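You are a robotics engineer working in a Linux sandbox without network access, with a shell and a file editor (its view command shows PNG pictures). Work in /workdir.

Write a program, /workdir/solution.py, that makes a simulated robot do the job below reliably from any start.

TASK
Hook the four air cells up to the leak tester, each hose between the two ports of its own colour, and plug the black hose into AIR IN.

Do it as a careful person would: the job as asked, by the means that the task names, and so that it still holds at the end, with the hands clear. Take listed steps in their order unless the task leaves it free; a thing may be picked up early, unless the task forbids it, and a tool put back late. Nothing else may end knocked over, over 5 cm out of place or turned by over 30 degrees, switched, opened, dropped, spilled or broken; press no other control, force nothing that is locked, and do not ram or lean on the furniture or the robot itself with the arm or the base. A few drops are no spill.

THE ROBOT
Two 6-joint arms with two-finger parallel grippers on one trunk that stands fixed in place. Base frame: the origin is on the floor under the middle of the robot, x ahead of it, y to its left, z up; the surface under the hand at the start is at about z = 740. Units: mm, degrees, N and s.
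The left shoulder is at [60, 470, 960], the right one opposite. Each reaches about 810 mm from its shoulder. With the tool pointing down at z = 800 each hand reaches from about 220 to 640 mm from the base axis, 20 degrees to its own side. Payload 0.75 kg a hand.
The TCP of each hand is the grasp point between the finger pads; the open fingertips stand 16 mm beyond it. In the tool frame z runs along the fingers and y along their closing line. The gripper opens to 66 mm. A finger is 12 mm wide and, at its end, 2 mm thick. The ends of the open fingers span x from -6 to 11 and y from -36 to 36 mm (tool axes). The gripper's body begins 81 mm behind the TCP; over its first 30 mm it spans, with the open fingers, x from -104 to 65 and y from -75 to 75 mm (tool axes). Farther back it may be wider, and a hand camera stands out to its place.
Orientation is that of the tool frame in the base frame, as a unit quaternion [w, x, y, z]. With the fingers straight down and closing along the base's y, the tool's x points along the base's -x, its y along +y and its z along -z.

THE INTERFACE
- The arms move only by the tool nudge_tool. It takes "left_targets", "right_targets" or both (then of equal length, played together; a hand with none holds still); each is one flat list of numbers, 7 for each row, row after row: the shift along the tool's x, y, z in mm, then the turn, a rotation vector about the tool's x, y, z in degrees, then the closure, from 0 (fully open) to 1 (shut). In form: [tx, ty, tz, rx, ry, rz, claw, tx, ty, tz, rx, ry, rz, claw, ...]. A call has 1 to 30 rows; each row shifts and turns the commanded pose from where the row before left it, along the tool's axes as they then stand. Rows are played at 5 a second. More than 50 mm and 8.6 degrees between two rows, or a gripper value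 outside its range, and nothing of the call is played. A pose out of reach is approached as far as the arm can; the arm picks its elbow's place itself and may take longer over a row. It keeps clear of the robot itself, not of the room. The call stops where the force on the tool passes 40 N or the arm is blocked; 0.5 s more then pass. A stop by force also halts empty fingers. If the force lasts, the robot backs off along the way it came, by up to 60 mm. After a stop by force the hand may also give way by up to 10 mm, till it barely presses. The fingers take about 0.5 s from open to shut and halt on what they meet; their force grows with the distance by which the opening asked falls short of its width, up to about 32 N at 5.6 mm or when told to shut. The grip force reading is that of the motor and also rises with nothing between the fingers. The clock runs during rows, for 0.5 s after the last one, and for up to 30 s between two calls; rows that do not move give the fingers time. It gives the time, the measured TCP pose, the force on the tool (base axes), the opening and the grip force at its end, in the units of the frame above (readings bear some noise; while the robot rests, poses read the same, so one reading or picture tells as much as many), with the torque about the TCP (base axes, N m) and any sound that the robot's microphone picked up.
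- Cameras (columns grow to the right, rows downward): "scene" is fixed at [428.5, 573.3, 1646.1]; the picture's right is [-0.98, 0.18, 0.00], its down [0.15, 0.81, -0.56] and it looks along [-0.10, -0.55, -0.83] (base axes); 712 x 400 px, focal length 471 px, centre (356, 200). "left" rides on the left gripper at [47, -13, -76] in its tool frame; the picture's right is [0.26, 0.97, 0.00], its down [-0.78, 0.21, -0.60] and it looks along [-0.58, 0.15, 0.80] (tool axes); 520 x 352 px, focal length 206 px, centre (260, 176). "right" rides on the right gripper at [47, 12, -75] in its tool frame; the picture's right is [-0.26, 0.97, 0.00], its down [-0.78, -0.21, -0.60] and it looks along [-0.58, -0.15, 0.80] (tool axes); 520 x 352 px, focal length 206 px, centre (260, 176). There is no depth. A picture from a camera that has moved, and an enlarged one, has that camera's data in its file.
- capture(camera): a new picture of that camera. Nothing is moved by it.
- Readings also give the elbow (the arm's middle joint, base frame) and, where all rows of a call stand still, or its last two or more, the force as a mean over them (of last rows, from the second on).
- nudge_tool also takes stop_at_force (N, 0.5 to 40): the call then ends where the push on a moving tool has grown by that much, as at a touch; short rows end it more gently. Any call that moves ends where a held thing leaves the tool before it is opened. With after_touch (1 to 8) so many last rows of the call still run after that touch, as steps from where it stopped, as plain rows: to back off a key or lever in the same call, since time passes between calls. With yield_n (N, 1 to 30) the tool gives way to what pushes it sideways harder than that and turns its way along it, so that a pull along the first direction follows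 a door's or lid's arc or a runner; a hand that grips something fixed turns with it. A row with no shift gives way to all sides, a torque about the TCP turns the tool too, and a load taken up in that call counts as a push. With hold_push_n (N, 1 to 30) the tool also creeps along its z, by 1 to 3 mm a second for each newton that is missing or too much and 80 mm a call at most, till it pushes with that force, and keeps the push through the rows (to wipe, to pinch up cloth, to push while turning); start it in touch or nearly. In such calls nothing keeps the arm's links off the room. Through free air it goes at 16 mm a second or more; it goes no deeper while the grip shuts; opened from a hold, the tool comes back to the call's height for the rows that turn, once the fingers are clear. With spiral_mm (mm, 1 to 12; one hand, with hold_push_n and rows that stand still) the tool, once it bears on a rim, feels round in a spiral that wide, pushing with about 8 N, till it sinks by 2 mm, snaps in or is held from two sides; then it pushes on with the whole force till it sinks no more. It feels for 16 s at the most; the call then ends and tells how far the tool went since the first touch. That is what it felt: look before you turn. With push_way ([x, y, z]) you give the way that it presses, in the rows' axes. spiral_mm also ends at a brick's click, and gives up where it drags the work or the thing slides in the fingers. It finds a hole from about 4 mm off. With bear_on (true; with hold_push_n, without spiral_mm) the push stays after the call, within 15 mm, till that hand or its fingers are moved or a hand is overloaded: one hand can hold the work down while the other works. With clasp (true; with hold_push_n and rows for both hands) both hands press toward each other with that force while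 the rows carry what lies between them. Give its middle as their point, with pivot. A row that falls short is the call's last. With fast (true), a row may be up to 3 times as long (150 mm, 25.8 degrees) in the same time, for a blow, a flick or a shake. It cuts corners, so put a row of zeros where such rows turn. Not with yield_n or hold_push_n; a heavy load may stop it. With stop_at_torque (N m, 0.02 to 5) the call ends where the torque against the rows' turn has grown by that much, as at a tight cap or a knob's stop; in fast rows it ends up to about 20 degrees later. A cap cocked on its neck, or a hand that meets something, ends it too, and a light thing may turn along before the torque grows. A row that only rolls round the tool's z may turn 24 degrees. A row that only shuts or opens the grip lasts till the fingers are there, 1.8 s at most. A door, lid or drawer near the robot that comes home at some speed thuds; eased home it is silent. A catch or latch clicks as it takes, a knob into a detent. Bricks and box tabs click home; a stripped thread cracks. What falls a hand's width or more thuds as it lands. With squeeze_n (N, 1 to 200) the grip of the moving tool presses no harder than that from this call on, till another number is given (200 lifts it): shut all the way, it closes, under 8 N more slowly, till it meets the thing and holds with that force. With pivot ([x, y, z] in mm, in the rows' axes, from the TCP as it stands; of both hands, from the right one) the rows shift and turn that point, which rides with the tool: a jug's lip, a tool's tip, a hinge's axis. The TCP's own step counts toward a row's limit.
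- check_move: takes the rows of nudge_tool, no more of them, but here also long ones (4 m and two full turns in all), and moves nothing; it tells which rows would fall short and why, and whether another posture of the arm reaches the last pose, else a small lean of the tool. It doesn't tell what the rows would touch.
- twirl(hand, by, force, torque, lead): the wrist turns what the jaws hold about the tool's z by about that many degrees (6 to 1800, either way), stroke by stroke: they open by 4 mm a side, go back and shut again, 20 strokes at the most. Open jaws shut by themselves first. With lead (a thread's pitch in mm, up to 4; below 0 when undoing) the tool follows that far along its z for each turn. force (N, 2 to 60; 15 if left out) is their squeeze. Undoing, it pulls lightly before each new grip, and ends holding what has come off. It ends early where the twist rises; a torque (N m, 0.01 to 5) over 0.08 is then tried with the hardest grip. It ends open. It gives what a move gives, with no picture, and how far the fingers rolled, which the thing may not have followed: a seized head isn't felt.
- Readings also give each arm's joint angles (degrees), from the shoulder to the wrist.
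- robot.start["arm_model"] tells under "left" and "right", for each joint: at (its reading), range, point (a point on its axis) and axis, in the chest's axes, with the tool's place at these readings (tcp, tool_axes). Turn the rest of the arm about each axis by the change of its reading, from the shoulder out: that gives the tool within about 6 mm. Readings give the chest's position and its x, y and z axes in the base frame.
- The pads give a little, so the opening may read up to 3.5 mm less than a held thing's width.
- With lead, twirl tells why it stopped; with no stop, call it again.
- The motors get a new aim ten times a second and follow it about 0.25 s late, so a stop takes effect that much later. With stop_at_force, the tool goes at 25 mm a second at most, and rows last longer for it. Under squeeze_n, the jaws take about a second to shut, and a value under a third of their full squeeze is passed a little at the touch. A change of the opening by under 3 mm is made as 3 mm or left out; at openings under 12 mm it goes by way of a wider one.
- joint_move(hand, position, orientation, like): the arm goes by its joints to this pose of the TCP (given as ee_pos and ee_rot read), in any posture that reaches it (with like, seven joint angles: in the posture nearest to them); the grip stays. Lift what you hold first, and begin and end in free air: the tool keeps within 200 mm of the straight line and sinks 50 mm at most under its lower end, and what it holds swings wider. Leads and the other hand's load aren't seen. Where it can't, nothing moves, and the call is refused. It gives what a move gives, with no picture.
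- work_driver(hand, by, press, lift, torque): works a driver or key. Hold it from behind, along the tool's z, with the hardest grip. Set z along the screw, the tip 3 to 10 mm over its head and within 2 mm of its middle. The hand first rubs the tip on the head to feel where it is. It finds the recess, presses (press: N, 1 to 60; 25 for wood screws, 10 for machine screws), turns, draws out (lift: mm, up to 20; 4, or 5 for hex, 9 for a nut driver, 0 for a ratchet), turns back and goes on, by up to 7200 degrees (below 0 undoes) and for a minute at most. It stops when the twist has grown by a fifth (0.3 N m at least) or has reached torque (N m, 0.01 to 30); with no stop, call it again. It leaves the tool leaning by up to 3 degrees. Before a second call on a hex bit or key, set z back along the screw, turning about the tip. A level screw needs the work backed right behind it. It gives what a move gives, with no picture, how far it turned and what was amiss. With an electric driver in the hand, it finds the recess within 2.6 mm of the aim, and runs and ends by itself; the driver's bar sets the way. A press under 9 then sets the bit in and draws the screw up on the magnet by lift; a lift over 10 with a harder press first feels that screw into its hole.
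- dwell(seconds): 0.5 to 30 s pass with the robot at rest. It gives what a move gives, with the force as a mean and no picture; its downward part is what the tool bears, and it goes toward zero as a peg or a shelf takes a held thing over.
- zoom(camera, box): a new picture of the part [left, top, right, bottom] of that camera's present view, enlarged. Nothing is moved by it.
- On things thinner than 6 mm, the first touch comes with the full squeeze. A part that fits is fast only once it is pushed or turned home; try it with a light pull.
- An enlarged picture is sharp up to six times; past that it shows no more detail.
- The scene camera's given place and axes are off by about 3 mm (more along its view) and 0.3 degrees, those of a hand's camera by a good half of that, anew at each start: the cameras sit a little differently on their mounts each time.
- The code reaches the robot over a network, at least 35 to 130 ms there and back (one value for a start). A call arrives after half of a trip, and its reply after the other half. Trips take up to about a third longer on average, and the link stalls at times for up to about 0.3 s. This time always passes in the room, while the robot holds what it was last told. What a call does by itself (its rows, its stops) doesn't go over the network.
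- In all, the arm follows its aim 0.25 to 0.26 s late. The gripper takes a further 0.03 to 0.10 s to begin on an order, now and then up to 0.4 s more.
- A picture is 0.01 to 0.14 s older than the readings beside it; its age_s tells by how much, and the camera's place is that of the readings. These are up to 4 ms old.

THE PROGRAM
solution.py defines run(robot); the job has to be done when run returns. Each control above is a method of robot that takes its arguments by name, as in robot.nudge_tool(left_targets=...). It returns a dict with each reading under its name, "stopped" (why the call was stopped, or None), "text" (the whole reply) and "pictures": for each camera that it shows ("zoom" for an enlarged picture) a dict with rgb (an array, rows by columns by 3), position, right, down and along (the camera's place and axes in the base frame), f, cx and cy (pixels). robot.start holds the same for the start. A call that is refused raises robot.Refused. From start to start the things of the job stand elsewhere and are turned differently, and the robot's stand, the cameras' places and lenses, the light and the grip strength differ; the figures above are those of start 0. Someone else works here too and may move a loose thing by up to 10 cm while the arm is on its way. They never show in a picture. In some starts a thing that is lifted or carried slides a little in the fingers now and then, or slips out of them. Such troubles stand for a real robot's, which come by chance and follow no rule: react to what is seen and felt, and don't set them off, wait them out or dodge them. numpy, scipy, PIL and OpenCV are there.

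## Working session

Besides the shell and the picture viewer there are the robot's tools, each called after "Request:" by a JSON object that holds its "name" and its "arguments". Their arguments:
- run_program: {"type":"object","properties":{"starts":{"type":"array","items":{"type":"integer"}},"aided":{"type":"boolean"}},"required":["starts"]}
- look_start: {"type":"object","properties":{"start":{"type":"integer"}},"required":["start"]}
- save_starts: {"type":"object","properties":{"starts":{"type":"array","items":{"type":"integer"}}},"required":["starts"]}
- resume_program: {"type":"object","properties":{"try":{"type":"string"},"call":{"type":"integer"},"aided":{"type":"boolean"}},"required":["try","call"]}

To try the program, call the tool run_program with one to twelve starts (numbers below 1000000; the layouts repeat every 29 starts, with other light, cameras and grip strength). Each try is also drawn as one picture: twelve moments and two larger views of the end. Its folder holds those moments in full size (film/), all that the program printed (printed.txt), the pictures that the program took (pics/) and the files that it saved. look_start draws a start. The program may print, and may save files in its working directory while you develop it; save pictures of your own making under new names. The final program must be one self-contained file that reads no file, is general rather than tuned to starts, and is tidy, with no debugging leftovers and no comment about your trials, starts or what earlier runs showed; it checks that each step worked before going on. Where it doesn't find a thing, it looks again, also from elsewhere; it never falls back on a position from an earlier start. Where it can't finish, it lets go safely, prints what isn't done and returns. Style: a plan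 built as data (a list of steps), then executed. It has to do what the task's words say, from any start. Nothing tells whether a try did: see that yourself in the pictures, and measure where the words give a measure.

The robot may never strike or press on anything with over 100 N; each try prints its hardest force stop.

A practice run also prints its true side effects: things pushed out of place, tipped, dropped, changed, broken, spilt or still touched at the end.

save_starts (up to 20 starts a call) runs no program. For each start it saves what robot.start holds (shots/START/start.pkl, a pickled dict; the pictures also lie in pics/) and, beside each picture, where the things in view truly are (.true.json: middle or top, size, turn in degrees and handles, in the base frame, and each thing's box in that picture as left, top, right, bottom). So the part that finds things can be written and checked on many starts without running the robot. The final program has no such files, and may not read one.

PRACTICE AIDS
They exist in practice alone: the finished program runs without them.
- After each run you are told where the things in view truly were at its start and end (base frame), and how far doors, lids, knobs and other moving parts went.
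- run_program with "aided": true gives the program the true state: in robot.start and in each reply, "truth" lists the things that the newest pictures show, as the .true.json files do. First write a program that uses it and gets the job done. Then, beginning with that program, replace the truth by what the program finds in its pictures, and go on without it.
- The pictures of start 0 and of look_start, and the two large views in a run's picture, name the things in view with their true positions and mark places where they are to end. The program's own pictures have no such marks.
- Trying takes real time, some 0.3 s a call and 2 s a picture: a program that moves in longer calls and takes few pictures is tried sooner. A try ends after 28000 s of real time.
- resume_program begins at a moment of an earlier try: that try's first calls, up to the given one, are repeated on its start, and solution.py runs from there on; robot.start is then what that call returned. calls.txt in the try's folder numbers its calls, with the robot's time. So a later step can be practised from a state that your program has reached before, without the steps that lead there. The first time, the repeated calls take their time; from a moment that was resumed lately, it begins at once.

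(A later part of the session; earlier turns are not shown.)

```bash
cd /workdir; cat dev/p1_geo.py dev/p2_vis.py
```

```text
"""Hooks four air cells up to a leak tester and plugs the air supply in.

The arms are first calibrated against the rows of ports. Each plug is then
found with the scene camera, measured with the hand camera, picked up with the
hand tilted forward, measured again in the fingers and pushed into its port.
Lengths are in mm, angles in degrees, forces in N.
"""
import functools
import itertools
from contextlib import suppress
from dataclasses import dataclass, field

import cv2
import numpy as np
from scipy.optimize import least_squares
from scipy.spatial import cKDTree
from scipy.spatial.transform import Rotation

X, Y, Z = np.eye(3)
COLOURS = ("red", "yellow", "green", "blue")
BENCH = 740.0               # height of the bench top
PORT_HEIGHT = 785.0
DISC_RADIUS = 13.5          # the coloured ring round a port
REGULATOR_OUTLET = np.array([-8.0, 248.0, -25.0])      # in the tester's frame
BENCH_DEPTH = 255.0         # from the tester's face to the bench's front edge
EDGE_MARGIN = 40.0          # an end that lies nearer than this to the edge may slide off

# A plug's frame lies in the middle of its body, x toward the nipple.
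PLUG_RADIUS = 8.0
PLUG_FACE = 13.0
PLUG_TIP = 26.3
PLUG_TAIL = -23.0
HOSE_RADIUS = 3.0
PLUG_PROFILE = ((13, 8), (-13, 8), (-17, 4.5), (-23, 4), (13, 3), (24, 3), (25.5, 2.2), (26.3, 0.9))

FULL_GAP = 66.0
TAKING_GAP = 25.0
ARM_LENGTH = 610.0          # from the shoulder to the wrist joint
WRIST = 200.0               # from the TCP back to the wrist joint
FINGER_END = 16.0           # the fingertips beyond the TCP
FINGER_HALF_WIDTH = 6.0
STAND = ((-500, -900, 0), (176, 900, 866))      # the robot's own body
TILT = 40.0                 # the hand's tilt from the vertical when it plugs in


class Setback(Exception):
    """An attempt did not work out; the step may be tried again."""


# ---------------------------------------------------------------- geometry

def unit(v):
    return v / np.linalg.norm(v, axis=-1, keepdims=True)


def turn(vector):
    """The rotation matrix of a rotation vector in degrees."""
    return cv2.Rodrigues(np.radians(np.asarray(vector, float)))[0]


def turn_vector(matrix):
    return Rotation.from_matrix(matrix).as_rotvec(degrees=True)


def angle_between(a, b):
    return np.degrees(np.arccos(np.clip(unit(a) @ unit(b), -1, 1)))


@dataclass(eq=False)
class Pose:
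    p: np.ndarray
    R: np.ndarray

    def __matmul__(self, other):
        return Pose(self.p + self.R @ other.p, self.R @ other.R)

    def inverse(self):
        return Pose(-self.p @ self.R, self.R.T)

    def apply(self, points):
        return np.asarray(points) @ self.R.T + self.p

    def local(self, points):
        return (np.asarray(points) - self.p) @ self.R

    def shifted(self, vector):
        return Pose(self.p + vector, self.R)

    def varied(self, six):
        """Shifted and turned along its own axes."""
        return self @ Pose(np.asarray(six[:3], float), turn(six[3:]))


def level_frame(point, axis):
    """A frame with x along the axis and y level."""
    axis = unit(axis)
    side = unit(np.cross(Z, axis) + 1e-9 * Y)
    return Pose(np.asarray(point, float), np.column_stack([axis, side, np.cross(axis, side)]))


def heading(yaw):
    return turn(yaw * Z) @ X


def yaw_of(axis):
    return np.degrees(np.arctan2(axis[1], axis[0]))


def hand_turn(yaw, tilt, lean=0.0):
    """Fingers down, tilted toward the heading yaw, then leant about that heading."""
    return turn(yaw * Z) @ turn(lean * X) @ turn((180 - tilt) * Y)


def box_points(xs, ys, zs, pitch=14.0):
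    """Points spread over the surface of a box."""
    axes = [np.linspace(a, b, int(np.ceil((b - a) / pitch)) + 1) for a, b in (xs, ys, zs)]
    grid = np.array(list(itertools.product(*axes)))
    return grid[((grid == grid.min(0)) | (grid == grid.max(0))).any(1)]


HAND_BODY = np.vstack([
    box_points((-22, 22), (-77, 77), (-100, -72)),       # finger rail
    box_points((-62, 28), (-27, 27), (-131, -96)),       # motor
    box_points((-112, -62), (-27, 27), (-135, -92)),     # bracket
    box_points((38, 63), (-23, 23), (-95, -74)),         # camera
    box_points((-24, 24), (-36, 36), (-170, -131), 20),  # wrist
    box_points((-40, 40), (-40, 40), (-240, -170), 27)])


def finger_section(z):
    """Half the width and the thickness of a finger at this place along the tool."""
    return (np.interp(-z, [-FINGER_END, 47, 58], [FINGER_HALF_WIDTH, 27, 20]),
            np.interp(-z, [-FINGER_END, 45], [2, 21]))


@functools.lru_cache
def finger_points(gap):
    """Points on the edges of both fingers, in the tool frame."""
    zs = np.r_[np.arange(FINGER_END, -8, -3), np.arange(-8, -73, -8)]
    return np.array([(x * w, side * (gap / 2 + d), z) for z, w, depth in zip(zs, *finger_section(zs))
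                     for x in (-1, 0, 1) for side in (-1, 1) for d in (0, depth)])


def box_distance(points, boxes):
    """How far each point is from the nearest box; negative inside one."""
    low, high = np.array(boxes, float).transpose(1, 0, 2)
    outside = np.maximum(low - points[:, None], points[:, None] - high)
    return (np.linalg.norm(np.maximum(outside, 0), axis=2) + np.minimum(outside.max(2), 0)).min(1)


def around(point, radius):
    return point + radius * np.vstack([np.eye(3), -np.eye(3)])


@dataclass(eq=False)
class Panel:
    """A fixed row of ports. Its frame lies amid the row, x into the face, z up."""
    name: str
    hand: str
    pitch: float
    count: int
    side: float             # the y from which its hand begins to look for it
    reach: tuple            # the stretch of bench along it where its plugs are first looked for
    blocks: tuple           # solid boxes that belong to it, as (low corner, high corner)
    pose: Pose = None
    slots: dict = field(default_factory=dict)
    plugged: set = field(default_factory=set)

    def __str__(self):
        return "the " + self.name

    def port(self, colour):
        return Pose(self.pose.apply(self.slots[colour] * Y), self.pose.R)

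    def clearance(self, points):
        plugs = [((-38, self.slots[c] - 8, -8), (0, self.slots[c] + 8, 8)) for c in self.plugged]
        return box_distance(self.pose.local(points), [*self.blocks, *plugs])


def make_panels():
    tester = Panel("tester", "left", 58.0, 5, 100.0, (-190, 260), (
        ((0, -147, -99), (135, 147, 95)),       # case
        ((-5, -140, 25), (0, 140, 72)),          # gauges
        ((-5, 218, -99), (75, 285, 70))))        # pressure regulator
    rack = Panel("rack", "right", 84.0, 4, -250.0, (-400, 170), (
        ((0, -167, -99), (70, 167, 20)),         # manifold
        ((28, -175, 20), (70, 175, 210))))       # cells and their plate
    return tester, rack


# ------------------------------------------------------------------ vision

class View:
    """A picture with the pose and lens of its camera."""

    def __init__(self, picture):
        self.rgb = picture["rgb"].astype(np.float32)
        self.linear = (self.rgb / 255) ** 2.2
        self.size = np.array(self.rgb.shape[1::-1])
        self.f = picture["f"]
        self.centre = np.array([picture["cx"], picture["cy"]]) - 0.5
        axes = np.column_stack([picture["right"], picture["down"], picture["along"]])
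        self.pose = Pose(np.array(picture["position"], float), Rotation.from_matrix(axes).as_matrix())
        self.joints = None
        self.tool = None
        self._tints = {}

    def project(self, points):
        local = self.pose.local(points)
        return local[..., :2] / np.maximum(local[..., 2:], 1) * self.f + self.centre

    def rays(self, pixels):
        flat = (np.asarray(pixels, float) - self.centre) / self.f
        return np.concatenate([flat, np.ones_like(flat[..., :1])], -1) @ self.pose.R.T

    def on_level(self, pixels, height):
        rays = self.rays(pixels)
        return self.pose.p + rays * (height - self.pose.p[2]) / np.minimum(rays[..., 2:], -1e-3)

    def scale(self, points):
        """Pixels per mm at these points."""
        return self.f / np.maximum(self.pose.local(points)[..., 2], 1)

    def shows(self, pixels, margin=0):
        return ((pixels >= margin) & (pixels <= self.size - 1 - margin)).all(-1)

    def tint(self, colour):
        """How much each pixel looks like the colour: about 1 on it, 0 off it."""
        if colour not in self._tints:
            r, g, b = cv2.split(cv2.GaussianBlur(self.rgb, (0, 0), 0.8))
            top = np.maximum(np.maximum(r, g), b) + 12
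            if colour == "black":
                bright = cv2.dilate(cv2.blur(top, (9, 9)), np.ones((61, 61), np.uint8))
                tint = (np.log(cv2.blur(bright, (31, 31)) / top) - 0.25) / 0.85
                tint *= np.clip(2.5 - 5 * (top - 12 - np.minimum(np.minimum(r, g), b)) / top, 0, 1)
            elif colour == "red":
                tint = (r - np.maximum(g, b)) / top / 0.55
            elif colour == "yellow":
                tint = (np.minimum(r, g) - b) / top / 0.55
            elif colour == "green":
                tint = (g - np.maximum(r, b)) / top / 0.3
            else:
                tint = ((b - r) / top - 0.3) / 0.35 * np.clip(8 * (b - g) / top, 0, 1)
            self._tints[colour] = np.clip(tint, 0, 1).astype(np.float32)
        return self._tints[colour]


def sample(image, pixels):
    pixels = np.asarray(pixels, np.float32)
    flat = pixels.reshape(-1, pixels.shape[-2], 2)
    values = cv2.remap(image, flat, None, cv2.INTER_LINEAR, borderMode=cv2.BORDER_REPLICATE)
    return values.reshape(pixels.shape[:-1] + image.shape[2:])


def find_edges(view, colour, pixels, normals, reach):
    """How far out along each normal the colour ends, and whether it does."""
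    steps = np.arange(-reach - 1, reach + 1.1, 0.5)
    tint = sample(view.tint(colour), pixels[:, None] + normals[:, None] * steps[:, None])
    fall = tint[:, :-4] - tint[:, 4:]
    best = (fall * (1 - 0.4 * (steps[2:-2] / reach) ** 2)).argmax(1)
    offsets = steps[2:-2][best]
    found = fall[np.arange(len(best)), best] > 0.13
    steps = np.arange(-3, 3.1, 0.25)
    across = pixels[:, None] + normals[:, None] * (offsets[:, None] + steps)[..., None]
    light = sample(view.linear, across)
    inner, outer = light[:, :3].mean(1, keepdims=True), light[:, -3:].mean(1, keepdims=True)
    share = ((light - outer) * (inner - outer)).sum(2) / (((inner - outer) ** 2).sum(2) + 1e-7)
    offsets = offsets + steps[0] - 0.125 + 0.25 * np.clip(share, -0.2, 1.2).sum(1)
    return offsets, found & view.shows(across).all(1)


def round_blobs(view, colour):
    """The middles of the elliptic patches of a colour."""
    mask = (view.tint(colour) > 0.6).astype(np.uint8)
    blobs = []
    for outline in cv2.findContours(mask, cv2.RETR_EXTERNAL, cv2.CHAIN_APPROX_NONE)[0]:
        area = cv2.contourArea(outline)
        if area > 25 and len(outline) >= 8:
            middle, (short, long), _ = cv2.fitEllipse(outline)
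            if abs(np.pi * short * long / 4 / area - 1) < 0.1 and short > 0.3 * long:
                radius = (long + 1) / 2 / view.scale(view.on_level(middle, PORT_HEIGHT))
                if 0.7 < radius / DISC_RADIUS < 1.6:
                    blobs.append(np.array(middle))
    return blobs


def find_panel(view, panel):
    """Looks for the panel's row of four coloured ports; sets its pose and slots."""
    rows = []
    for pixels in itertools.product(*[round_blobs(view, colour) for colour in COLOURS]):
        pixels = np.array(pixels)
        points = view.on_level(pixels, PORT_HEIGHT)
        order = np.argsort(-points[:, 1])
        steps = -np.diff(points[order], axis=0)
        crooked = np.linalg.svd(pixels - pixels.mean(0))[1][1]
        uneven = np.abs(np.linalg.norm(steps, axis=1) / panel.pitch - 1).max()
        if crooked < 2.5 and uneven < 0.22 and angle_between(steps.sum(0), Y) < 30:
            rows.append((crooked + 10 * uneven, points[order], [COLOURS[i] for i in order]))
    if not rows:
        return False
    _, points, names = min(rows, key=lambda row: row[0])
    if panel.count > len(names):        # AIR IN is the tester's leftmost port
        names, points = ["black"] + names, np.vstack([2 * points[0] - points[1], points])
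    panel.slots = {name: ((panel.count - 1) / 2 - i) * panel.pitch for i, name in enumerate(names)}
    panel.pose = level_frame(np.mean(points, 0), np.cross(points[0] - points[-1], Z))
    return True


def fit_disc(view, colour, port, slack):
    """Where a port truly is, from the rim of its disc; None if too little of it shows."""
    angles = np.linspace(0, 2 * np.pi, 60, endpoint=False)
    ring = DISC_RADIUS * np.column_stack([0 * angles, np.cos(angles), np.sin(angles)])
    shift = np.zeros(3)
    for reach in (max(3.0, slack * view.scale(port.p)), 3.0, 2.0):
        pixels = view.project(port.apply(ring + shift))
        tangents = np.roll(pixels, -1, 0) - np.roll(pixels, 1, 0)
        normals = unit(tangents[:, ::-1] * [1, -1] + 1e-9)
        normals *= np.sign(((pixels - pixels.mean(0)) * normals).sum())
        offsets, found = find_edges(view, colour, pixels, normals, reach)
        if found.sum() < 24:
            return None
        edges = pixels + normals * offsets[:, None]

        def misfit(s):
            gaps = ((view.project(port.apply(ring + s)) - edges) * normals).sum(1)
            return np.r_[gaps[found], s[0] * 0.8]

        fit = least_squares(misfit, shift, loss="cauchy", f_scale=reach / 6)
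        shift = fit.x
    agree = np.abs(fit.fun[:-1]) < 0.7
    if agree.sum() < 30 or np.linalg.svd(normals[found][agree])[1][1] < 2.8:
        return None
    return Pose(port.apply(shift), port.R)


PLUG_VERTICES = np.array([(s, r * np.cos(a), r * np.sin(a)) for s, r in PLUG_PROFILE
                          for a in np.radians(np.arange(0, 360, 30))])
PLUG_PARTS = (np.arange(0, 36), np.arange(24, 48), np.arange(48, 96))   # body, boot, nipple


def plug_outline(view, plug):
    """Points on the outline of a plug's body and boot (plug frame), with their normals."""
    pixels = view.project(plug.apply(PLUG_VERTICES)).astype(np.float32)
    hulls = [part[cv2.convexHull(pixels[part], returnPoints=False)[:, 0]] for part in PLUG_PARTS]
    hose = cv2.convexHull(view.project(plug.apply(np.vstack([
        PLUG_VERTICES[48:60] + (PLUG_TAIL - PLUG_FACE) * X,
        PLUG_VERTICES[36:48] - 12 * X]))).astype(np.float32))
    spacing = max(1.5, 0.7 * view.scale(plug.p))
    points, normals = [], []
    for hull in hulls[:2]:
        covers = [pixels[other] for other in hulls if other is not hull] + [hose]
        for i, j in zip(hull, np.roll(hull, -1)):
            edge = pixels[j] - pixels[i]
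            count = int(np.linalg.norm(edge) / spacing + 0.5)
            normal = unit(edge[::-1] * [1, -1] + 1e-9)
            normal *= np.sign(normal @ (pixels[i] - pixels[hull].mean(0)))
            for t in (np.arange(count) + 0.5) / max(count, 1):
                probe = tuple(map(float, pixels[i] + t * edge + 2 * normal))
                if all(cv2.pointPolygonTest(cover, probe, False) < 0 for cover in covers):
                    points.append(PLUG_VERTICES[i] * (1 - t) + PLUG_VERTICES[j] * t)
                    normals.append(normal)
    return np.array(points).reshape(-1, 3), np.array(normals).reshape(-1, 2)


def fit_plug(view, colour, plug, prior, reaches, hidden=None):
    """Fits the plug's outline to the picture. Gives its pose and the share of it that agrees.

    prior(pose) lists how far a pose is from what is expected, in standard deviations;
    reaches are the search widths in mm; hidden(points) marks points that cannot be seen.
    """
    agreement = 0.0
    scale = view.scale(plug.p)
    for reach in reaches:
        points, normals = plug_outline(view, plug)
        if hidden is not None:
            keep = ~hidden(plug.apply(points))
            points, normals = points[keep], normals[keep]
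        if len(points) < 12:
            return plug, 0.0
        pixels = view.project(plug.apply(points))
        offsets, found = find_edges(view, colour, pixels, normals, max(2.0, reach * scale))
        if found.sum() < 10:
            return plug, 0.0
        edges = pixels + normals * offsets[:, None]
        noise = max(0.4, 0.06 * scale, 0.25 * reach * scale)

        def gaps(pose):
            return ((view.project(pose.apply(points)) - edges) * normals).sum(1)[found]

        def misfit(six):
            pose = plug.varied(six)
            softened = gaps(pose) / noise
            return np.r_[0.6 * np.sign(softened) * np.sqrt(np.log1p(softened ** 2)), prior(pose), six[3] / 12]

        plug = plug.varied(least_squares(misfit, np.zeros(6), x_scale=[1, 1, 1, 5, 3, 3], max_nfev=12).x)
        agreement = (np.abs(gaps(plug)) < max(0.8, 0.25 * scale)).sum() / len(points)
    return plug, agreement


def lying_prior(height_sd, pitch_sd):
    return lambda pose: [(pose.p[2] - BENCH - PLUG_RADIUS) / height_sd, np.degrees(pose.R[2, 0]) / pitch_sd]


def plug_likeness(view, tint, middles, axes):
    """For each middle and axis: how well the tint forms a plug with a hose behind it."""
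    sights = unit(middles - view.pose.p)
    sides = unit(np.cross(axes, sights))
    slant = np.abs((axes * sights).sum(1))
    bulge = (PLUG_RADIUS * slant / np.sqrt(1.02 - slant ** 2))[:, None]

    def look(spots, stretch=0):
        along, across = np.array(spots, float).T
        points = (middles[:, None] + (along + stretch * bulge)[..., None] * axes[:, None]
                  + across[:, None] * sides[:, None])
        return sample(tint, view.project(points))

    body = look([(s, t) for s in (-11, -6, 0, 6, 11) for t in (-5.5, 0, 5.5)] + [(-16, 0), (-21, 0)]).mean(1)
    flanks = look([(s, t) for s in (-12, -4, 4, 12) for t in (-11.5, 11.5)]).mean(1)
    ahead = look([(16, -6), (16, 6), (21, -7), (21, 7), (31, 0), (36, 0), (36, -4), (36, 4)], 1).mean(1)
    neck = look([(-21, -8), (-21, 8)], -0.7).mean(1)
    hose = np.mean([look([(s, t * (s + 18) / 12) for t in range(-4, 5)]).max(1) for s in (-30, -37, -44)], 0)
    return body - 0.6 * flanks - 0.4 * ahead - 0.2 * neck + 0.25 * (hose - 1)


def find_plugs(view, colour, allowed, height_sd):
    """The plugs of a colour that lie on the bench where allowed(points) holds, the likeliest first."""
    rows, columns = np.indices(view.rgb.shape[:2])
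    points = view.on_level(np.dstack([columns, rows]), BENCH + PLUG_RADIUS)
    glint = 2 * max(1, int(2.5 * np.median(view.scale(points)))) + 1
    tint = cv2.morphologyEx(view.tint(colour), cv2.MORPH_CLOSE, np.ones((glint, glint), np.uint8))
    thickness = cv2.distanceTransform((tint > 0.5).astype(np.uint8), cv2.DIST_L2, 5) / view.scale(points)
    ridge = (thickness > 3.8) & (thickness < 14) & (thickness > 0.9 * cv2.dilate(thickness, np.ones((9, 9), np.uint8)))
    spots = points[ridge][np.argsort(np.abs(thickness[ridge] - PLUG_RADIUS - 1))]
    spots = spots[allowed(spots)]
    shifts = np.array([(x, y, 0) for x in np.arange(-9, 10, 1.5) for y in np.arange(-9, 10, 1.5)])
    axes = np.array([heading(yaw) for yaw in range(0, 360, 10)])
    plugs = []
    for _ in range(14):
        if len(spots) == 0:
            break
        middles, ways = np.repeat(spots[0] + shifts, len(axes), 0), np.tile(axes, (len(shifts), 1))
        likeness = plug_likeness(view, tint, middles, ways)
        best = likeness.argmax()
        spots = spots[np.linalg.norm(spots - spots[0], axis=1) > 12]
        if likeness[best] > 0.3:
            plug, agreement = fit_plug(view, colour, level_frame(middles[best], ways[best]),
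                                       lying_prior(height_sd, 6), (3, 2, 1, 0.6))
            plugs.append((likeness[best] + agreement, plug))
    kept = []
    for merit, plug in sorted(plugs, key=lambda entry: -entry[0]):
        if merit > 0.95 and all(np.linalg.norm(plug.p - other.p) > 15 for _, other in kept):
            kept.append((merit, plug))
    return [plug for _, plug in kept]


def find_stretches(view, colour, allowed):
    """Frames along the stretches of a hose that lie straight on the bench where allowed(points) holds."""
    points = view.on_level(np.argwhere(view.tint(colour) > 0.4)[:, ::-1], BENCH + HOSE_RADIUS)
    points = points[allowed(points)]
    stretches = []
    for seed in points[np.unique(np.round(points / 10), axis=0, return_index=True)[1]]:
        near = points[np.linalg.norm(points - seed, axis=1) < 16]
        if len(near) > 15:
            spreads, axes = np.linalg.eigh(np.cov(near.T))
            if spreads[2] > 7 ** 2 and spreads[1] < 3.2 ** 2:
                stretches.append(level_frame(near.mean(0), axes[:, 2]))
    return stretches


def among_fingers(view, gap, beyond):
    """A test for points that a finger hides or, within beyond mm, stands behind."""
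    def test(points):
        ends = view.tool.local(points)
        sights = unit(ends - view.tool.local(view.pose.p))
        x, y, z = (ends[:, None] + np.arange(-60.0, beyond, 1.0)[:, None] * sights[:, None]).transpose(2, 0, 1)
        width, depth = finger_section(z)
        outward = np.abs(y) - gap / 2
        return ((z < FINGER_END + 1) & (np.abs(x) < width + 1) & (outward > -0.7) & (outward < depth + 1)).any(1)
    return test
```

```bash
cd /workdir; cat dev/p3_arm.py dev/p4_job.py
```

```text
# -------------------------------------------------------------------- arms

def call(robot, control, **arguments):
    """Works one of the robot's controls. A refusal is a setback."""
    try:
        return getattr(robot, control)(**arguments)
    except robot.Refused as refusal:
        raise Setback("the robot refused: %s" % refusal) from refusal


class Arm:
    """One arm, steered in joint space so that its joints' friction can be allowed for.

    Joint angles are as the motors read them; offsets turns them into true ones.
    """
    JOINTS = [0, 1, 3, 4, 5, 6]
    STIFFNESS = np.array([2.5, 4.5, 7.8, 1.1, 2.0, 0.5])        # N m per degree
    SAG = np.array([0, -1.1, -0.25, -0.12, 0.1, -0.05])
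    FRICTION = np.array([0.2, 0.9, 0.33, 0.18, 0.17, 0.12])

    def __init__(self, robot, side):
        self.robot, self.side = robot, side
        self.sign = 1 if side == "left" else -1
        model = robot.start["arm_model"][side]
        chest = Pose(np.array(robot.start["chest position"]), np.array(robot.start["chest axes"]).T)
        self.zero = np.array(model["at"])[self.JOINTS]
        self.limits = np.array(model["range"])[self.JOINTS].T
        self.pivots = chest.apply(np.array(model["point"])[self.JOINTS])
        self.axes = unit(np.array(model["axis"])[self.JOINTS] @ chest.R.T)
        self.home = chest @ Pose(np.array(model["tcp"]), Rotation.from_matrix(np.array(model["tool_axes"]).T).as_matrix())
        self._lens = View(robot.start["pictures"][side])
        self.mount = self.home.inverse() @ self._lens.pose
        self.offsets = np.zeros(6)
        self.mount_error = np.zeros(6)
        # A joint stays behind its aim by its sag, plus or minus its friction. Both are learnt on the way.
        self.lag = np.column_stack([self.SAG, self.FRICTION])
        self.lag_doubt = np.array([np.diag([0.4, 0.3 * friction]) ** 2 for friction in self.FRICTION])
        self.q, self.aim = self.zero.copy(), self.zero.copy()
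        self.claw = 0.0
        self.snaps = 0              # how often a snap has been heard
        self.reply = robot.start
        self.rest = self.solve(Pose(np.array([110, self.sign * 190, 1100]), hand_turn(-60 * self.sign, 0)))

    def chain(self, q):
        """The tool's pose and Jacobian at these joint angles."""
        link = Pose(np.zeros(3), np.eye(3))
        pivots, axes = [], []
        for pivot, axis, angle in zip(self.pivots, self.axes, q - self.zero):
            pivots.append(link.apply(pivot))
            axes.append(link.R @ axis)
            joint = turn(axis * angle)
            link = link @ Pose(pivot - joint @ pivot, joint)
        tool = link @ self.home
        return tool, np.vstack([np.radians(np.cross(axes, tool.p - np.array(pivots))).T, np.array(axes).T])

    def tool(self, q=None):
        return self.chain((self.q if q is None else q) + self.offsets)[0]

    def camera(self, q=None):
        return self.tool(q) @ self.mount.varied(self.mount_error)

    def lens(self, q=None):
        """A stand-in for the hand camera's view, to tell where things would show."""
        self._lens.pose = self.camera(q)
        return self._lens

    def converge(self, pose, q, point=np.zeros(3), weights=np.eye(3) * 3):
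        """Joint angles near q that bring a point of the tool, and its turn, to where they are in pose."""
        q = q.copy()
        for _ in range(40):
            tool, jacobian = self.chain(q)
            moves = jacobian[:3] + np.radians(np.cross(jacobian[3:].T, tool.R @ point)).T
            rows = np.vstack([moves, weights @ jacobian[3:]])
            error = np.r_[pose.apply(point) - tool.apply(point), weights @ turn_vector(pose.R @ tool.R.T)]
            step = np.linalg.solve(rows.T @ rows + 0.003 * np.eye(6), rows.T @ error)
            q += step * min(1, 20 / (np.abs(step).max() + 1e-9))
            if np.abs(step).max() < 0.005:
                break
        return q

    def solve(self, pose):
        """Joint angles for a true tool pose; None if the arm does not get there with ease."""
        way = pose.apply(-WRIST * Z) - self.pivots[1]
        if np.linalg.norm(way) > ARM_LENGTH:
            return None
        q = self.converge(pose, np.array([-self.sign * yaw_of(way), 10, 80, 0, 70, 0]))
        tool = self.chain(q)[0]
        if np.linalg.norm(tool.p - pose.p) > 0.5 or np.linalg.norm(turn_vector(tool.R @ pose.R.T)) > 0.5:
            return None
        if np.sin(np.radians(q[4])) < 0:
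            q = self.converge(pose, q * [1, 1, 1, 1, -1, 1] + [0, 0, 0, 180, 0, 180])
        q = (q - self.offsets + 180) % 360 - 180
        return q if self.room(q) > 0 else None

    def near(self, pose, q=None):
        """Joint angles for a true tool pose that lies close to the present one, or to that of q."""
        q = self.converge(pose, (self.q if q is None else q) + self.offsets) - self.offsets
        return np.clip(q, self.limits[0] + 2, self.limits[1] - 2)

    def room(self, q):
        """How many degrees the joints are from their limits and from a straight elbow or wrist."""
        return min((q - self.limits[0]).min() - 4, (self.limits[1] - q).min() - 4, q[2] - 20, q[4] - 12)

    def gaze(self, point, hand, distance):
        """The tool pose with this turn from which the camera sees a point above the fingers."""
        return Pose(point - hand @ self.mount.apply(distance * unit(np.array([0, -0.6, 1]))), hand)

    def take(self, reply):
        self.reply = reply
        self.snaps += "snap" in reply["text"]
        w, x, y, z = reply[self.side + "_ee_rot"]
        read = Pose(np.array(reply[self.side + "_ee_pos"]), Rotation.from_quat([x, y, z, w]).as_matrix())
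        self.q = self.converge(read, np.array(reply[self.side + "_joint angles"])[self.JOINTS])

    @property
    def gap(self):
        return self.reply[self.side + "_finger_gap"]

    @property
    def force(self):
        return np.array(self.reply[self.side + "_force"])

    def send(self, aims):
        """Plays these aims, one row each where they lie close enough together."""
        aims = [part for start, aim in zip([self.aim, *aims], aims) for part in self.spread(start, aim, 45)]
        for first in range(0, len(aims), 30):
            batch = aims[first:first + 30]
            poses = [self.chain(aim)[0] for aim in (self.aim, *batch)]
            steps = [before.inverse() @ after for before, after in zip(poses, poses[1:])]
            rows = [float(value) for step in steps for value in (*step.p, *turn_vector(step.R), self.claw)]
            self.take(call(self.robot, "nudge_tool", **{self.side + "_targets": rows}))
            self.aim = batch[-1]
            trace("send", self.side, len(rows) // 7, self.aim, self.q, self.reply)  #DBG
            if self.reply["stopped"] or "out of reach" in self.reply["text"]:
                dbg("STOP", self.reply["stopped"], [t for t in self.reply["text"].splitlines() if "reach" in t], self.tool().p)  #DBG
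                self.held_up()

    def held_up(self):
        """Brings the aim back to where the arm is and gives up the move."""
        self.aim = self.q.copy()
        self.jump(self.q + self.lag[:, 0])
        dbg("resynced", self.tool().p, self.aim - self.q, self.force)  #DBG
        raise Setback("the %s arm was held up" % self.side)

    def jump(self, q):
        """Goes to these joint angles by the robot's own path, which also makes the aim known."""
        pose = self.chain(q)[0]
        x, y, z, w = Rotation.from_matrix(pose.R).as_quat().tolist()
        self.take(call(self.robot, "joint_move", hand=self.side, position=pose.p.tolist(), orientation=[w, x, y, z],
                       like=np.insert(q, 2, 0).tolist()))
        self.aim = q.copy()

    def spread(self, start, goal, stride):
        """Aims from start to goal in rows that move the tool by about a stride at most."""
        speeds = np.array([self.chain(start + (goal - start) * t)[1] @ (goal - start) for t in np.linspace(0, 1, 7)])
        count = int(np.ceil(max(np.linalg.norm(speeds[:, :3], axis=1).max() / stride, 1e-6,
                                np.linalg.norm(speeds[:, 3:], axis=1).max() / 7, np.abs(goal - start).max() / 14)))
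        return [start + (goal - start) * (i + 1) / count for i in range(count)]

    def lead(self, way):
        """How far the aim has to lie from where the joints are to stop, coming this way."""
        return self.lag[:, 0] + self.lag[:, 1] * np.clip(way / 0.04, -1, 1)

    def strain(self, point, force):
        """How much farther the aim has to lie for a point of the tool to press with this force."""
        tool, jacobian = self.chain(self.q + self.offsets)
        return (np.degrees(force) @ jacobian[:3] + np.cross(point - tool.p, force) @ jacobian[3:]) / 1000 / self.STIFFNESS

    def move(self, *stops, stride=35.0, free=True):
        """Moves through these joint angles. A move that ends in free air tells the joints' lag."""
        aims, place, start = [], self.q, self.q
        for stop in stops:
            way = stop - place
            aims += [aim + self.lead(way) for aim in self.spread(place, stop, stride)]
            place = stop
        self.send(aims)
        if np.linalg.norm(self.tool().p - self.tool(place).p) > 22:
            dbg("ASTRAY", self.tool().p, self.tool(place).p)  #DBG
            self.held_up()
        self.lag_doubt[:, 0, 0] += min(0.4, 0.008 * np.abs(self.q - start).max()) ** 2
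        if len(stops) == 1:
            way = np.where(np.abs(self.q - start) > 0.1, self.q - start, way)
        for joint in np.flatnonzero(free & (np.abs(way) > (0.1 if len(stops) == 1 else 0.6))):
            row = np.array([1, np.sign(way[joint])])
            doubt = self.lag_doubt[joint]
            gain = doubt @ row / (row @ doubt @ row + 0.1 ** 2)
            self.lag[joint] += gain * np.clip(self.aim[joint] - self.q[joint] - row @ self.lag[joint], -0.8, 0.8)
            doubt -= np.outer(gain, row @ doubt)
        self.lag = np.column_stack([np.clip(self.lag[:, 0], self.SAG - 1.3, self.SAG + 1.3),
                                    np.clip(self.lag[:, 1], 0.3 * self.FRICTION, 2.5 * self.FRICTION)])

    def ask_gap(self, gap):
        """Sets the opening for the rows that follow."""
        self.claw = float(np.clip(1 - gap / FULL_GAP, 0, 1))

    def grip(self, gap):
        """Takes any push off the tool, then opens or shuts the fingers."""
        with suppress(Setback):     # a stop takes the push off as well
            self.move(self.q, free=False)
        self.ask_gap(gap)
        self.send([self.aim])

    def slide(self, *poses, stride=15.0, free=True):
        """Moves through these tool poses, which lie close by."""
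        self.move(*[self.near(pose) for pose in poses], stride=stride, free=free)

    def look(self, points=None, most=6.0):
        """A picture of the hand camera with its true pose, enlarged round these points if given."""
        self.send([self.aim])       # lets the arm settle
        if points is None:
            reply = call(self.robot, "capture", camera=self.side)
        else:
            reply = call(self.robot, "zoom", camera=self.side, box=box_round(self.lens(), points, most))
        view = View(reply["pictures"][self.side if points is None else "zoom"])
        view.joints, view.pose, view.tool = self.q, self.camera(), self.tool()
        return view


def box_round(lens, points, most=6.0):
    """The least part of a camera's picture that still shows these points."""
    pixels = np.clip(lens.project(points), 0, lens.size)
    span = np.clip((np.ptp(pixels, axis=0) / lens.size).max(), 1 / most, 1) * lens.size
    corner = np.clip((pixels.min(0) + pixels.max(0) - span) / 2, 0, lens.size - span)
    return [int(round(v)) for v in (*corner, *(corner + span))]


def calibrate(arms, panels, sightings):
    """Fits joint offsets, camera mounts and panel poses to the ports seen.

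    A sighting is (arm, view, panel, colour, where the port seemed to be in the camera's frame).
    """
    spreads = np.r_[1.0, 0.5, 0.5, 3, 3, 4, 1.5, 1.5, 2.5, 0.2, 0.2, 0.2]
    guess = np.r_[np.concatenate([np.r_[arm.offsets, arm.mount_error] for arm in arms]),
                  np.concatenate([np.r_[panel.pose.p, yaw_of(panel.pose.R[:, 0])] for panel in panels])]
    seen = np.array([sighting[-1] for sighting in sightings])
    distances = np.linalg.norm(seen, axis=1, keepdims=True)

    def misfit(values):
        for arm, part in zip(arms, values[:12 * len(arms)].reshape(-1, 12)):
            arm.offsets, arm.mount_error = part[:6].copy(), part[6:].copy()
        for panel, part in zip(panels, values[12 * len(arms):].reshape(-1, 4)):
            panel.pose = Pose(part[:3].copy(), turn(part[3] * Z))
        for view, arm in {view: arm for arm, view, *_ in sightings}.items():
            view.pose = arm.camera(view.joints)
        expected = np.array([view.pose.local(panel.port(colour).p) for _, view, panel, colour, _ in sightings])
        gaps = ((unit(expected) - seen / distances) * distances).ravel() / 0.2
        return np.r_[np.sign(gaps) * np.sqrt(8 * (np.sqrt(1 + gaps ** 2 / 4) - 1)),
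                     values[:12 * len(arms)] / np.tile(spreads, len(arms)),
                     [(panel.pose.p[2] - PORT_HEIGHT) / 0.5 for panel in panels]]

    misfit(least_squares(misfit, guess, max_nfev=40).x)


# ---------------------------------------------------------------- the cell

class Cell:
    """The two arms and the two panels: where they are and how to move among them."""
    TRAVEL_HEIGHT = 845.0

    def __init__(self, robot):
        self.robot = robot
        self.arms = {side: Arm(robot, side) for side in ("left", "right")}
        self.panels = make_panels()
        self.tester, self.rack = self.panels
        self.scene = View(robot.start["pictures"]["scene"])
        self.sightings = []
        for arm in self.arms.values():
            arm.jump(arm.rest)

    def arms_for(self, panel):
        return sorted(self.arms.values(), key=lambda arm: arm.side != panel.hand)

    def clearance(self, tool, gap=30):
        """How far the hand at this pose is from the panels and the stand, and its body from the bench."""
        body = tool.apply(HAND_BODY)
        points = np.vstack([body, tool.apply(finger_points(gap))])
        return min(body[:, 2].min() - BENCH - 15, box_distance(points, [STAND]).min(),
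                   *[panel.clearance(points).min() for panel in self.panels if panel.pose])

    def raised(self, arm, q):
        """Joint angles for the same hand turn, high enough to travel and well clear of things."""
        tool = arm.tool(q)
        rise = max(0.0, self.TRAVEL_HEIGHT - tool.p[2])
        poses = [tool.shifted((rise + up) * Z + ahead * X) for up in (0, 40) for ahead in (0, -20, 20, -40, 40, -65)]
        return arm.near(max(poses, key=lambda pose: min(30, self.clearance(pose))), q)

    def travel(self, arm, goal):
        """Moves up, across and down to the goal by a way that is clear."""
        if not self.parked(arm, goal):
            self.park(*[other for other in self.arms.values() if other is not arm])
        start, end = self.raised(arm, arm.q), self.raised(arm, goal)
        hubs = [arm.solve(Pose(np.array([300, arm.sign * y, z]), hand_turn(0, 10))) for y, z in ((150, 930), (300, 930), (200, 1030))]
        for way in [[start, end]] + [[start, hub, end] for hub in hubs]:
            tools = [arm.tool(q) for a, b in zip(way, way[1:]) for q in arm.spread(a, b, 25)]
            if all(self.clearance(tool) > 12 and tool.p[2] > self.TRAVEL_HEIGHT - 35 for tool in tools):
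                return arm.move(*way, goal)
        raise Setback("no clear way for the %s arm" % arm.side)

    def parked(self, arm, q):
        return np.abs(arm.rest - q).max() < 8

    def park(self, *arms):
        for arm in arms:
            if not self.parked(arm, arm.q):
                self.travel(arm, arm.rest)

    def go(self, arm, pose):
        """Brings the tool to a pose: straight if that is near and the way clear, else over the top."""
        goal = arm.solve(pose)
        if goal is None:
            raise Setback("the %s arm does not reach far enough" % arm.side)
        tools = [arm.tool(q) for q in arm.spread(arm.q, goal, 10)]
        least = min(12, self.clearance(arm.tool()) - 1, self.clearance(pose) - 1)
        if len(tools) < 12 and all(self.clearance(tool) > least for tool in tools):
            arm.move(goal, stride=25)
        else:
            self.travel(arm, goal)

    def look_at(self, panel, point, radius, yaw=0.0, tilts=(15, 0, -15), distances=(200, 260)):
        """A picture of a place before a panel, from the first hand pose that has a clear sight of it."""
        yaw = np.clip((yaw + 110) % 180 - 110 if abs(yaw) > 110 else yaw, -100, 100)
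        for arm, share, tilt, lean, distance in itertools.product(
                self.arms_for(panel), (1, 0.5, 0), tilts, (0, 15, -15, 30, -30), distances):
            pose = arm.gaze(point, hand_turn(yaw * share, tilt, lean), distance)
            if self.clearance(pose) > 20 and (pose @ arm.mount).p[0] < panel.pose.p[0] - 35:
                goal = arm.solve(pose)
                if goal is not None and abs(goal[3]) < 110:
                    self.go(arm, pose)
                    return arm.look(around(point, radius))
        raise Setback("no hand gets near enough to look")

    def overview(self, panel, wider=0.0):
        """The scene camera's picture of the bench before a panel."""
        self.park(*self.arms.values())
        corners = panel.pose.apply([(x, y, BENCH - PORT_HEIGHT) for x in (-BENCH_DEPTH - 45, 20)
                                    for y in (panel.reach[0] - wider, panel.reach[1] + wider)])
        return View(call(self.robot, "zoom", camera="scene", box=box_round(self.scene, corners))["pictures"]["zoom"])

    def on_bench(self, points, overhang):
        """Whether points lie on the free part of the bench before the panels, or this far beyond its edge."""
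        x, y, _ = self.tester.pose.local(points).T
        clear = np.minimum(*[panel.clearance(points) for panel in self.panels])
        return (x > -BENCH_DEPTH - overhang) & (x < 80) & (np.abs(y + 220) < 620) & (clear > -8)

    def survey(self, panel):
        """Finds a panel and calibrates its arm on the ports; a look at the other panel ties the two arms together."""
        arm = self.arms[panel.hand]
        self.park(*self.arms.values())
        for x, y, tilt in ((310, 0, 42), (360, 0, 42), (330, 70, 48), (330, -70, 48), (260, 0, 35)):
            self.travel(arm, arm.solve(Pose(np.array([x, panel.side + y, 970]), hand_turn(0, tilt, 10 * arm.sign))))
            view = arm.look()
            keep("survey", view)  #DBG
            if find_panel(view, panel):
                break
        else:
            raise Setback("the %s's ports were not found" % panel.name)
        self.sight(arm, view, panel)
        self.tour(arm, panel, 7, 26)
        for other in self.panels:
            if other is not panel and other.pose:
                self.tour(arm, other, 3, 45)

    def tour(self, arm, panel, count, margin):
        """Calibrates on a panel's ports from so many stations, with this margin round them in the pictures."""
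        stations = self.stations(arm, panel, count)
        while stations:
            self.travel(arm, stations.pop(np.linalg.norm(np.array(stations) - arm.q, axis=1).argmin()))
            ports = self.ports_in_sight(arm, arm.q, panel)
            if ports:
                self.sight(arm, arm.look(np.vstack([around(port, margin) for port in ports])), panel)

    def ports_in_sight(self, arm, q, panel):
        """The coloured ports that the hand camera would see clear of the fingers and not too aslant."""
        lens = arm.lens(q)
        ports = np.array([panel.port(colour).p for colour in COLOURS])
        pixels = lens.project(ports)
        facing = unit(ports - lens.pose.p) @ panel.pose.R[:, 0] > 0.5
        return list(ports[facing & ((pixels > 16) & (pixels < [504, 105])).all(1)])

    def stations(self, arm, panel, count):
        """Postures, as unlike as may be, from which the hand camera sees the ports."""
        options = []
        for yaw, tilt, lean, distance, y in itertools.product(
                (-25, 0, 25), (20, 35, 50), (-30, 0, 30), (165, 240), (-panel.pitch, panel.pitch / 2)):
            pose = arm.gaze(panel.pose.apply(y * Y), hand_turn(yaw, tilt, lean), distance)
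            q = arm.solve(pose)
            if q is not None and pose.p[2] > 812 and abs(q[3]) < 110 and self.clearance(pose, FULL_GAP) > 35:
                if len(self.ports_in_sight(arm, q, panel)) >= 3:
                    options.append(q)
        chosen = [arm.q]
        for _ in range(min(count, len(options))):
            chosen.append(max(options, key=lambda q: np.linalg.norm(np.array(chosen) - q, axis=1).min()))
        return chosen[1:]

    def sight(self, arm, view, panel):
        """Looks for the panel's ports in a picture and calibrates on them."""
        discs = {}
        for colour in COLOURS:
            port = panel.port(colour)
            blobs = [view.pose.p + view.rays(blob) * view.pose.local(port.p)[2] for blob in round_blobs(view, colour)]
            guess = min(blobs, key=lambda blob: np.linalg.norm(blob - port.p), default=None)
            if guess is not None and np.linalg.norm(guess - port.p) < 60:
                discs[colour] = fit_disc(view, colour, Pose(guess, port.R), 3)
        keep("cal", view, marks=[d.p for d in discs.values() if d])  #DBG
        self.learn(arm, view, panel, discs)

    def learn(self, arm, view, panel, discs):
        """Adds measured ports to the calibration."""
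        found = [(arm, view, panel, colour, view.pose.local(disc.p)) for colour, disc in discs.items() if disc]
        self.sightings += found
        if found:
            calibrate(list(self.arms.values()), [p for p in self.panels if p.pose], self.sightings)
        dbg("cal", arm.side, len(found), arm.offsets, arm.mount_error[:3], panel.pose.p, yaw_of(panel.pose.R[:, 0]), "res", np.array([np.linalg.norm(np.cross(unit(s[4]), view.pose.local(panel.port(s[3]).p))) for s in found]))  #DBG
        trace("state", [(a.offsets, a.mount_error) for a in self.arms.values()], [(p.pose.p, p.pose.R, p.slots) for p in self.panels if p.pose], [(s[0].side, s[1].joints, s[2].name, s[3], s[4]) for s in found])  #DBG
```

```bash
cd /workdir; sed -n 1,290p dev/p5_plug.py
```

```text
# ------------------------------------------------------------ finding plugs

@dataclass(eq=False)
class End:
    """One end of a hose, and the port that it belongs in."""
    panel: Panel
    colour: str
    misses: list = field(default_factory=list)      # grasps that failed, and where
    drags: int = 0                                  # how often its hose was to be drawn along
    offered: bool = False                           # whether it may have been left in the port

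    def __str__(self):
        return "the %s hose's plug for the %s" % (self.colour, self.panel.name)

    @property
    def port(self):
        return self.panel.port(self.colour)

    @property
    def done(self):
        return self.colour in self.panel.plugged


def anchor(cell, end):
    """Where the hose's other end is held fast, and how far from there this end reaches; None if it is loose."""
    if end.colour == "black":
        return cell.tester.pose.apply(REGULATOR_OUTLET), 230.0
    for panel in cell.panels:
        if panel is not end.panel and end.colour in panel.plugged:
            return panel.port(end.colour).apply(-PLUG_FACE * X), 520.0
    return None


def loose_plugs(cell, view, end, height_sd, near=None):
    """The plugs in a picture that may be this end, the likeliest first."""
    fast = anchor(cell, end)

    def allowed(points):
        fits = cell.on_bench(points, 18 if end.colour == "black" else 55)
        if near is not None:
            fits &= np.linalg.norm(points - near, axis=1) < 45
        if fast is None:
            return fits & ((cell.tester.pose.local(points)[:, 1] > -290) == (end.panel is cell.tester))
        distance = np.linalg.norm(points - view.on_level(view.project(fast[0]), BENCH + PLUG_RADIUS), axis=1)
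        return fits & (distance > 28) & (distance < fast[1] + 250)

    plugs = find_plugs(view, end.colour, allowed, height_sd)
    keep("seek", view, end.colour, plugs)  #DBG
    dbg("seek", [(*np.round(plug.p, 1).tolist(), round(yaw_of(plug.R[:, 0])), round(np.degrees(plug.R[2, 0]))) for plug in plugs])  #DBG
    return plugs


def to_edge(cell, view, end):
    """How far the end lies from the bench's front edge; negative if it is beyond it or not to be seen."""
    plugs = loose_plugs(cell, view, end, 0.5)
    return BENCH_DEPTH + end.panel.pose.local(plugs[0].p)[0] if plugs else -np.inf


def search(cell, end):
    """Yields where the plug seems to lie, with a picture of what lies round it, from ever more viewpoints."""
    panels = [end.panel]
    if end.colour != "black" and anchor(cell, end):
        panels += [panel for panel in cell.panels if panel is not end.panel]
    for panel in panels:
        view = cell.overview(panel)
        for plug in loose_plugs(cell, view, end, 0.5)[:3]:
            yield plug, view
    for panel in panels:
        for y in np.linspace(panel.reach[0] + 90, panel.reach[1] - 90, 3):
            try:
                view = cell.look_at(panel, panel.pose.apply([-BENCH_DEPTH / 2, y, BENCH - PORT_HEIGHT]), 150, distances=(290, 240))
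            except Setback:
                continue
            for plug in loose_plugs(cell, view, end, 3.0)[:2]:
                yield plug, view


def locate(cell, end):
    """The plug as a hand camera sees it from above (None if it is not found), and the points of other hoses."""
    for guess, overview in search(cell, end):
        with suppress(Setback):
            view = cell.look_at(end.panel, guess.p, 50, yaw_of(guess.R[:, 0]))
            for plug in loose_plugs(cell, view, end, 4.0, guess.p):
                return plug, other_hoses(cell, overview, end.colour) + np.clip(plug.p - guess.p, -15, 15)
    return None, None


def other_hoses(cell, view, colour):
    """Points of the bench that are covered by any other colour, or over which a hose hangs from its port."""
    tint = np.max([view.tint(other) for other in (*COLOURS, "black") if other != colour], 0)
    hanging = [panel.port(other).apply([-out, 0, BENCH + HOSE_RADIUS - PORT_HEIGHT])
               for panel in cell.panels for other in panel.plugged for out in range(20, 110, 10)]
    return np.vstack([view.on_level(np.argwhere(tint > 0.5)[:, ::-1], BENCH + HOSE_RADIUS), *hanging])


# ------------------------------------------------------------ handling plugs

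@dataclass(frozen=True)
class Grasp:
    """A way to take a lying thing by its sides, with the fingertips level with its underside."""
    arm: Arm
    tilt: float
    lean: float = 0.0
    flip: float = 0.0

    def pose(self, thing, gap=TAKING_GAP, rise=0.0):
        yaw = yaw_of(thing.R[:, 0]) + self.flip
        hand = hand_turn(yaw, self.tilt, self.lean)
        floor = thing.p[2] - PLUG_RADIUS if thing.p[2] > BENCH + PLUG_RADIUS + 4 else BENCH
        height = floor + 1.5 - (finger_points(gap) @ hand[2]).min()
        middle = thing.p - 2 * heading(yaw - self.flip) + hand[:, 2] * (height - thing.p[2]) / hand[2, 2]
        return Pose(middle + rise * turn(self.lean * heading(yaw)) @ Z, hand)

    def ease(self, cell, thing):
        """How much room the hand and the joints have at this grasp; 0 if it will not do."""
        room = cell.clearance(self.pose(thing), TAKING_GAP)
        for rise in (0, 50):
            q = self.arm.solve(self.pose(thing, rise=rise)) if room > 0 else None
            room = 0 if q is None else min(room, 2 * self.arm.room(q))
        return room

    def held(self, plug, tool=None):
        """The plug's pose in the tool frame once the pads have centred it and set it parallel to them."""
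        local = (tool or self.pose(plug)).inverse() @ plug
        return in_fingers(Pose(local.p * [1, 0, 1], level_frame(local.p, local.R[:, 0] * [1, 0, 1]).R))


def in_fingers(held):
    """The same plug in the tool frame, with its y toward the closing line and its z toward the hand."""
    axis = held.R[:, 0]
    side = -np.sign(axis[0]) * unit(Y - axis * axis[1])
    return Pose(held.p, np.column_stack([axis, side, np.cross(axis, side)]))


def plugging_pose(port, held, roll):
    """The tool pose that has the held plug home in the port, rolled about the port's axis."""
    return port @ Pose(-PLUG_FACE * X, turn(roll * X)) @ held.inverse()


def sighting_pose(port, held, roll, aside):
    """The tool pose from which the camera sees the port past the held plug and its hose."""
    home = plugging_pose(port, held, roll)
    way = port.R[:, 0]
    return home.shifted(PLUG_FACE * way - home.R[:, 2] * 48 / max(0.3, home.R[:, 2] @ way) + aside * port.R[:, 1])


def best_roll(cell, arm, port, held, margin=0.0):
    """The roll about the port's axis that leaves the arm most at ease; None if none leaves this margin."""
    options = []
    for roll in (0, 12, -12, 24, -24, 36, -36):
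        home = plugging_pose(port, held, roll)
        if cell.clearance(home, TAKING_GAP) > margin - 1:
            qs = [arm.solve(pose) for pose in (home, sighting_pose(port, held, roll, 0))]
            room = min(25, *[-1 if q is None else arm.room(q) for q in qs])
            if room > margin:
                options.append((room - 0.2 * abs(roll), roll))
    return max(options)[1] if options else None


def plugging_grasp(cell, end, plug, shunned=()):
    """A grasp from which the plug can go straight into its port, if there is one."""
    for tilts, arm in itertools.product(((40, 34, 46), (27,)), cell.arms_for(end.panel)):
        for lean, tilt in itertools.product((0, 10, -10), tilts):
            grasp = Grasp(arm, tilt, lean)
            if grasp not in shunned and grasp.ease(cell, plug) > 5:
                if best_roll(cell, arm, end.port, grasp.held(plug), 3) is not None:
                    return grasp
    return None


def moving_grasp(cell, end, thing, leans, shunned=()):
    """The most upright grasp by which a plug or hose can be moved, if there is one."""
    for lean in leans:
        grasps = [Grasp(arm, tilt, side * lean, flip) for flip in (0, 180) for arm in cell.arms_for(end.panel)
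                  for tilt in (0, 15, -15) for side in {1, -1 if lean else 1}]
        eases = {grasp: min(15, grasp.ease(cell, thing)) for grasp in grasps if grasp not in shunned}
        if max(eases.values(), default=0) > 4:
            return max(eases, key=eases.get)
    return None


def line_up(cell, grasp, end, plug):
    """Hovers over a plug and measures it with the hand camera until the hand is lined up."""
    arm = grasp.arm
    arm.ask_gap(30)
    for _ in range(4):
        if grasp.ease(cell, plug) < 1:
            raise Setback("%s is out of reach" % end)
        cell.go(arm, grasp.pose(plug, rise=32))
        view = arm.look(around(plug.p, 45))
        seen = loose_plugs(cell, view, end, 3.0, plug.p)
        seen = [other for other in seen if angle_between(other.R[:, 0], plug.R[:, 0]) < 60]
        if not seen:
            seen, agreement = fit_plug(view, end.colour, plug, lying_prior(3.0, 6), (5, 3, 1.5, 0.8))
            keep("refit", view, end.colour, [seen]); dbg("refit", agreement, seen.p - plug.p)  #DBG
            if agreement < 0.4:
                raise Setback("%s is not where it was seen" % end)
            seen = [seen]
        before, plug = plug, seen[0]
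        if np.linalg.norm(plug.p - before.p) < 10 and angle_between(plug.R[:, 0], before.R[:, 0]) < 10:
            return plug
    raise Setback("%s could not be measured" % end)


def pinch(grasp, thing, width):
    """Grips a thing of this width that lies on the bench."""
    arm = grasp.arm
    arm.ask_gap(TAKING_GAP)
    arm.slide(grasp.pose(thing, rise=28), grasp.pose(thing, rise=14), stride=20)
    above = grasp.pose(thing, rise=12)
    if abs(above.local(arm.tool().p)[1]) > 1.5:
        arm.slide(above)
    dbg("above", above.local(arm.tool().p))  #DBG
    gaps = (TAKING_GAP, width + 3) if abs(grasp.lean) > 10 else (TAKING_GAP,)
    for gap in gaps:        # the lower finger of a leaning hand rises as it closes, so the hand follows it down
        arm.ask_gap(gap)
        for sink in (2, 4.5):
            pose = grasp.pose(thing, gap).shifted(-sink * Z)
            arm.slide(pose, stride=8, free=False)
            dbg("down", sink, arm.tool().p - grasp.pose(thing, gap).p, arm.force)  #DBG
            if arm.tool().p[2] > pose.p[2] + 1.2 or arm.force[2] > 14:
                break
    arm.grip(0)
    dbg("shut", arm.tool().p - grasp.pose(thing).p, arm.gap)  #DBG


def pick_up(cell, grasp, plug):
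    """Lifts a plug, drawing it back first from under any hose that crosses its nipple. Gives its pose in the fingers."""
    pinch(grasp, plug, 2 * PLUG_RADIUS)
    held = grasp.held(plug, grasp.arm.tool())
    drawn = [plug.shifted(-back * heading(yaw_of(plug.R[:, 0]))) for back in (25, 15)]
    place = next((place for place in drawn if grasp.ease(cell, place) > 1), plug)
    grasp.arm.slide(grasp.pose(place, rise=6), grasp.pose(place, rise=45), stride=20)
    dbg("lifted", grasp.arm.gap, "back", np.linalg.norm(place.p - plug.p))  #DBG
    return held


def holds_plug(arm):
    return arm.claw == 1 and abs(arm.gap - 2 * PLUG_RADIUS + 1.5) < 2.5


def measure_held(arm, colour, held):
    """Measures the plug in the fingers. Gives its pose in the tool frame, or None if it is not made out."""
    view = arm.look(around(arm.tool().apply(held.p), 24))
    hidden = among_fingers(view, 2 * PLUG_RADIUS, 60 if colour == "black" else 0)

    def prior(pose):
        local = view.tool.inverse() @ pose
        return [*((local.p - held.p * [1, 0, 1]) / [4, 1.2, 4]), np.degrees(local.R[1, 0]) / 2,
                np.degrees(local.R[:, 0] @ held.R[:, 2]) / 10]

    fits = []
    for slide, pitch in ((0, 0), (5, 0), (-5, 0), (0, 15), (0, -15)):
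        guess = view.tool @ held.varied([slide, 0, 0, 0, pitch, 0])
        fits.append(fit_plug(view, colour, guess, prior, (4, 2.5, 1.5, 0.8, 0.5), hidden))
        if fits[-1][1] > 0.7:
            break
    plug, agreement = max(fits, key=lambda fit: fit[1])
    local = view.tool.inverse() @ plug
    keep("held", view, colour, [plug], held=held)  #DBG
    dbg("held", agreement, len(fits), local.p, "was", held.p, "yaw", np.degrees(local.R[1, 0]), "tilt", np.degrees(np.arcsin(local.R[2, 0])), "gap", arm.gap)  #DBG
    return in_fingers(local) if agreement > 0.4 else None


def likeliest_hole(misses):
    """Where on a port's face the hole most likely is, given the spots at which the nipple met the face."""
    grid = np.dstack(np.meshgrid(*[np.arange(-4, 4.1, 0.25)] * 2))
    odds = np.exp(-(grid ** 2).sum(2) / 3.5)
    for miss in misses:
        odds /= 1 + np.exp(4 * (1.3 - np.linalg.norm(grid - miss, axis=2)))
    return grid.reshape(-1, 2)[cv2.GaussianBlur(odds, (0, 0), 3).argmax()]


class Feed:
    """A held plug on its way along a port's axis. Depths are those of the nipple's tip behind the face."""

    def __init__(self, arm, end, port, held, roll):
        self.arm, self.end, self.port, self.held = arm, end, port, held
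        self.home = plugging_pose(port, held, roll)
        self.way, self.up = port.R[:, 0], port.R @ turn(roll * X) @ Z
        self.centre = np.zeros(2)       # where on the face the hole is taken to be
        self.entered = False

    def tip(self):
        return self.port.local(self.arm.tool().apply(self.held.apply(PLUG_TIP * X)))

    def pose(self, depth):
        return self.home.shifted(self.port.R @ np.r_[depth - PLUG_TIP + PLUG_FACE, self.centre])
```

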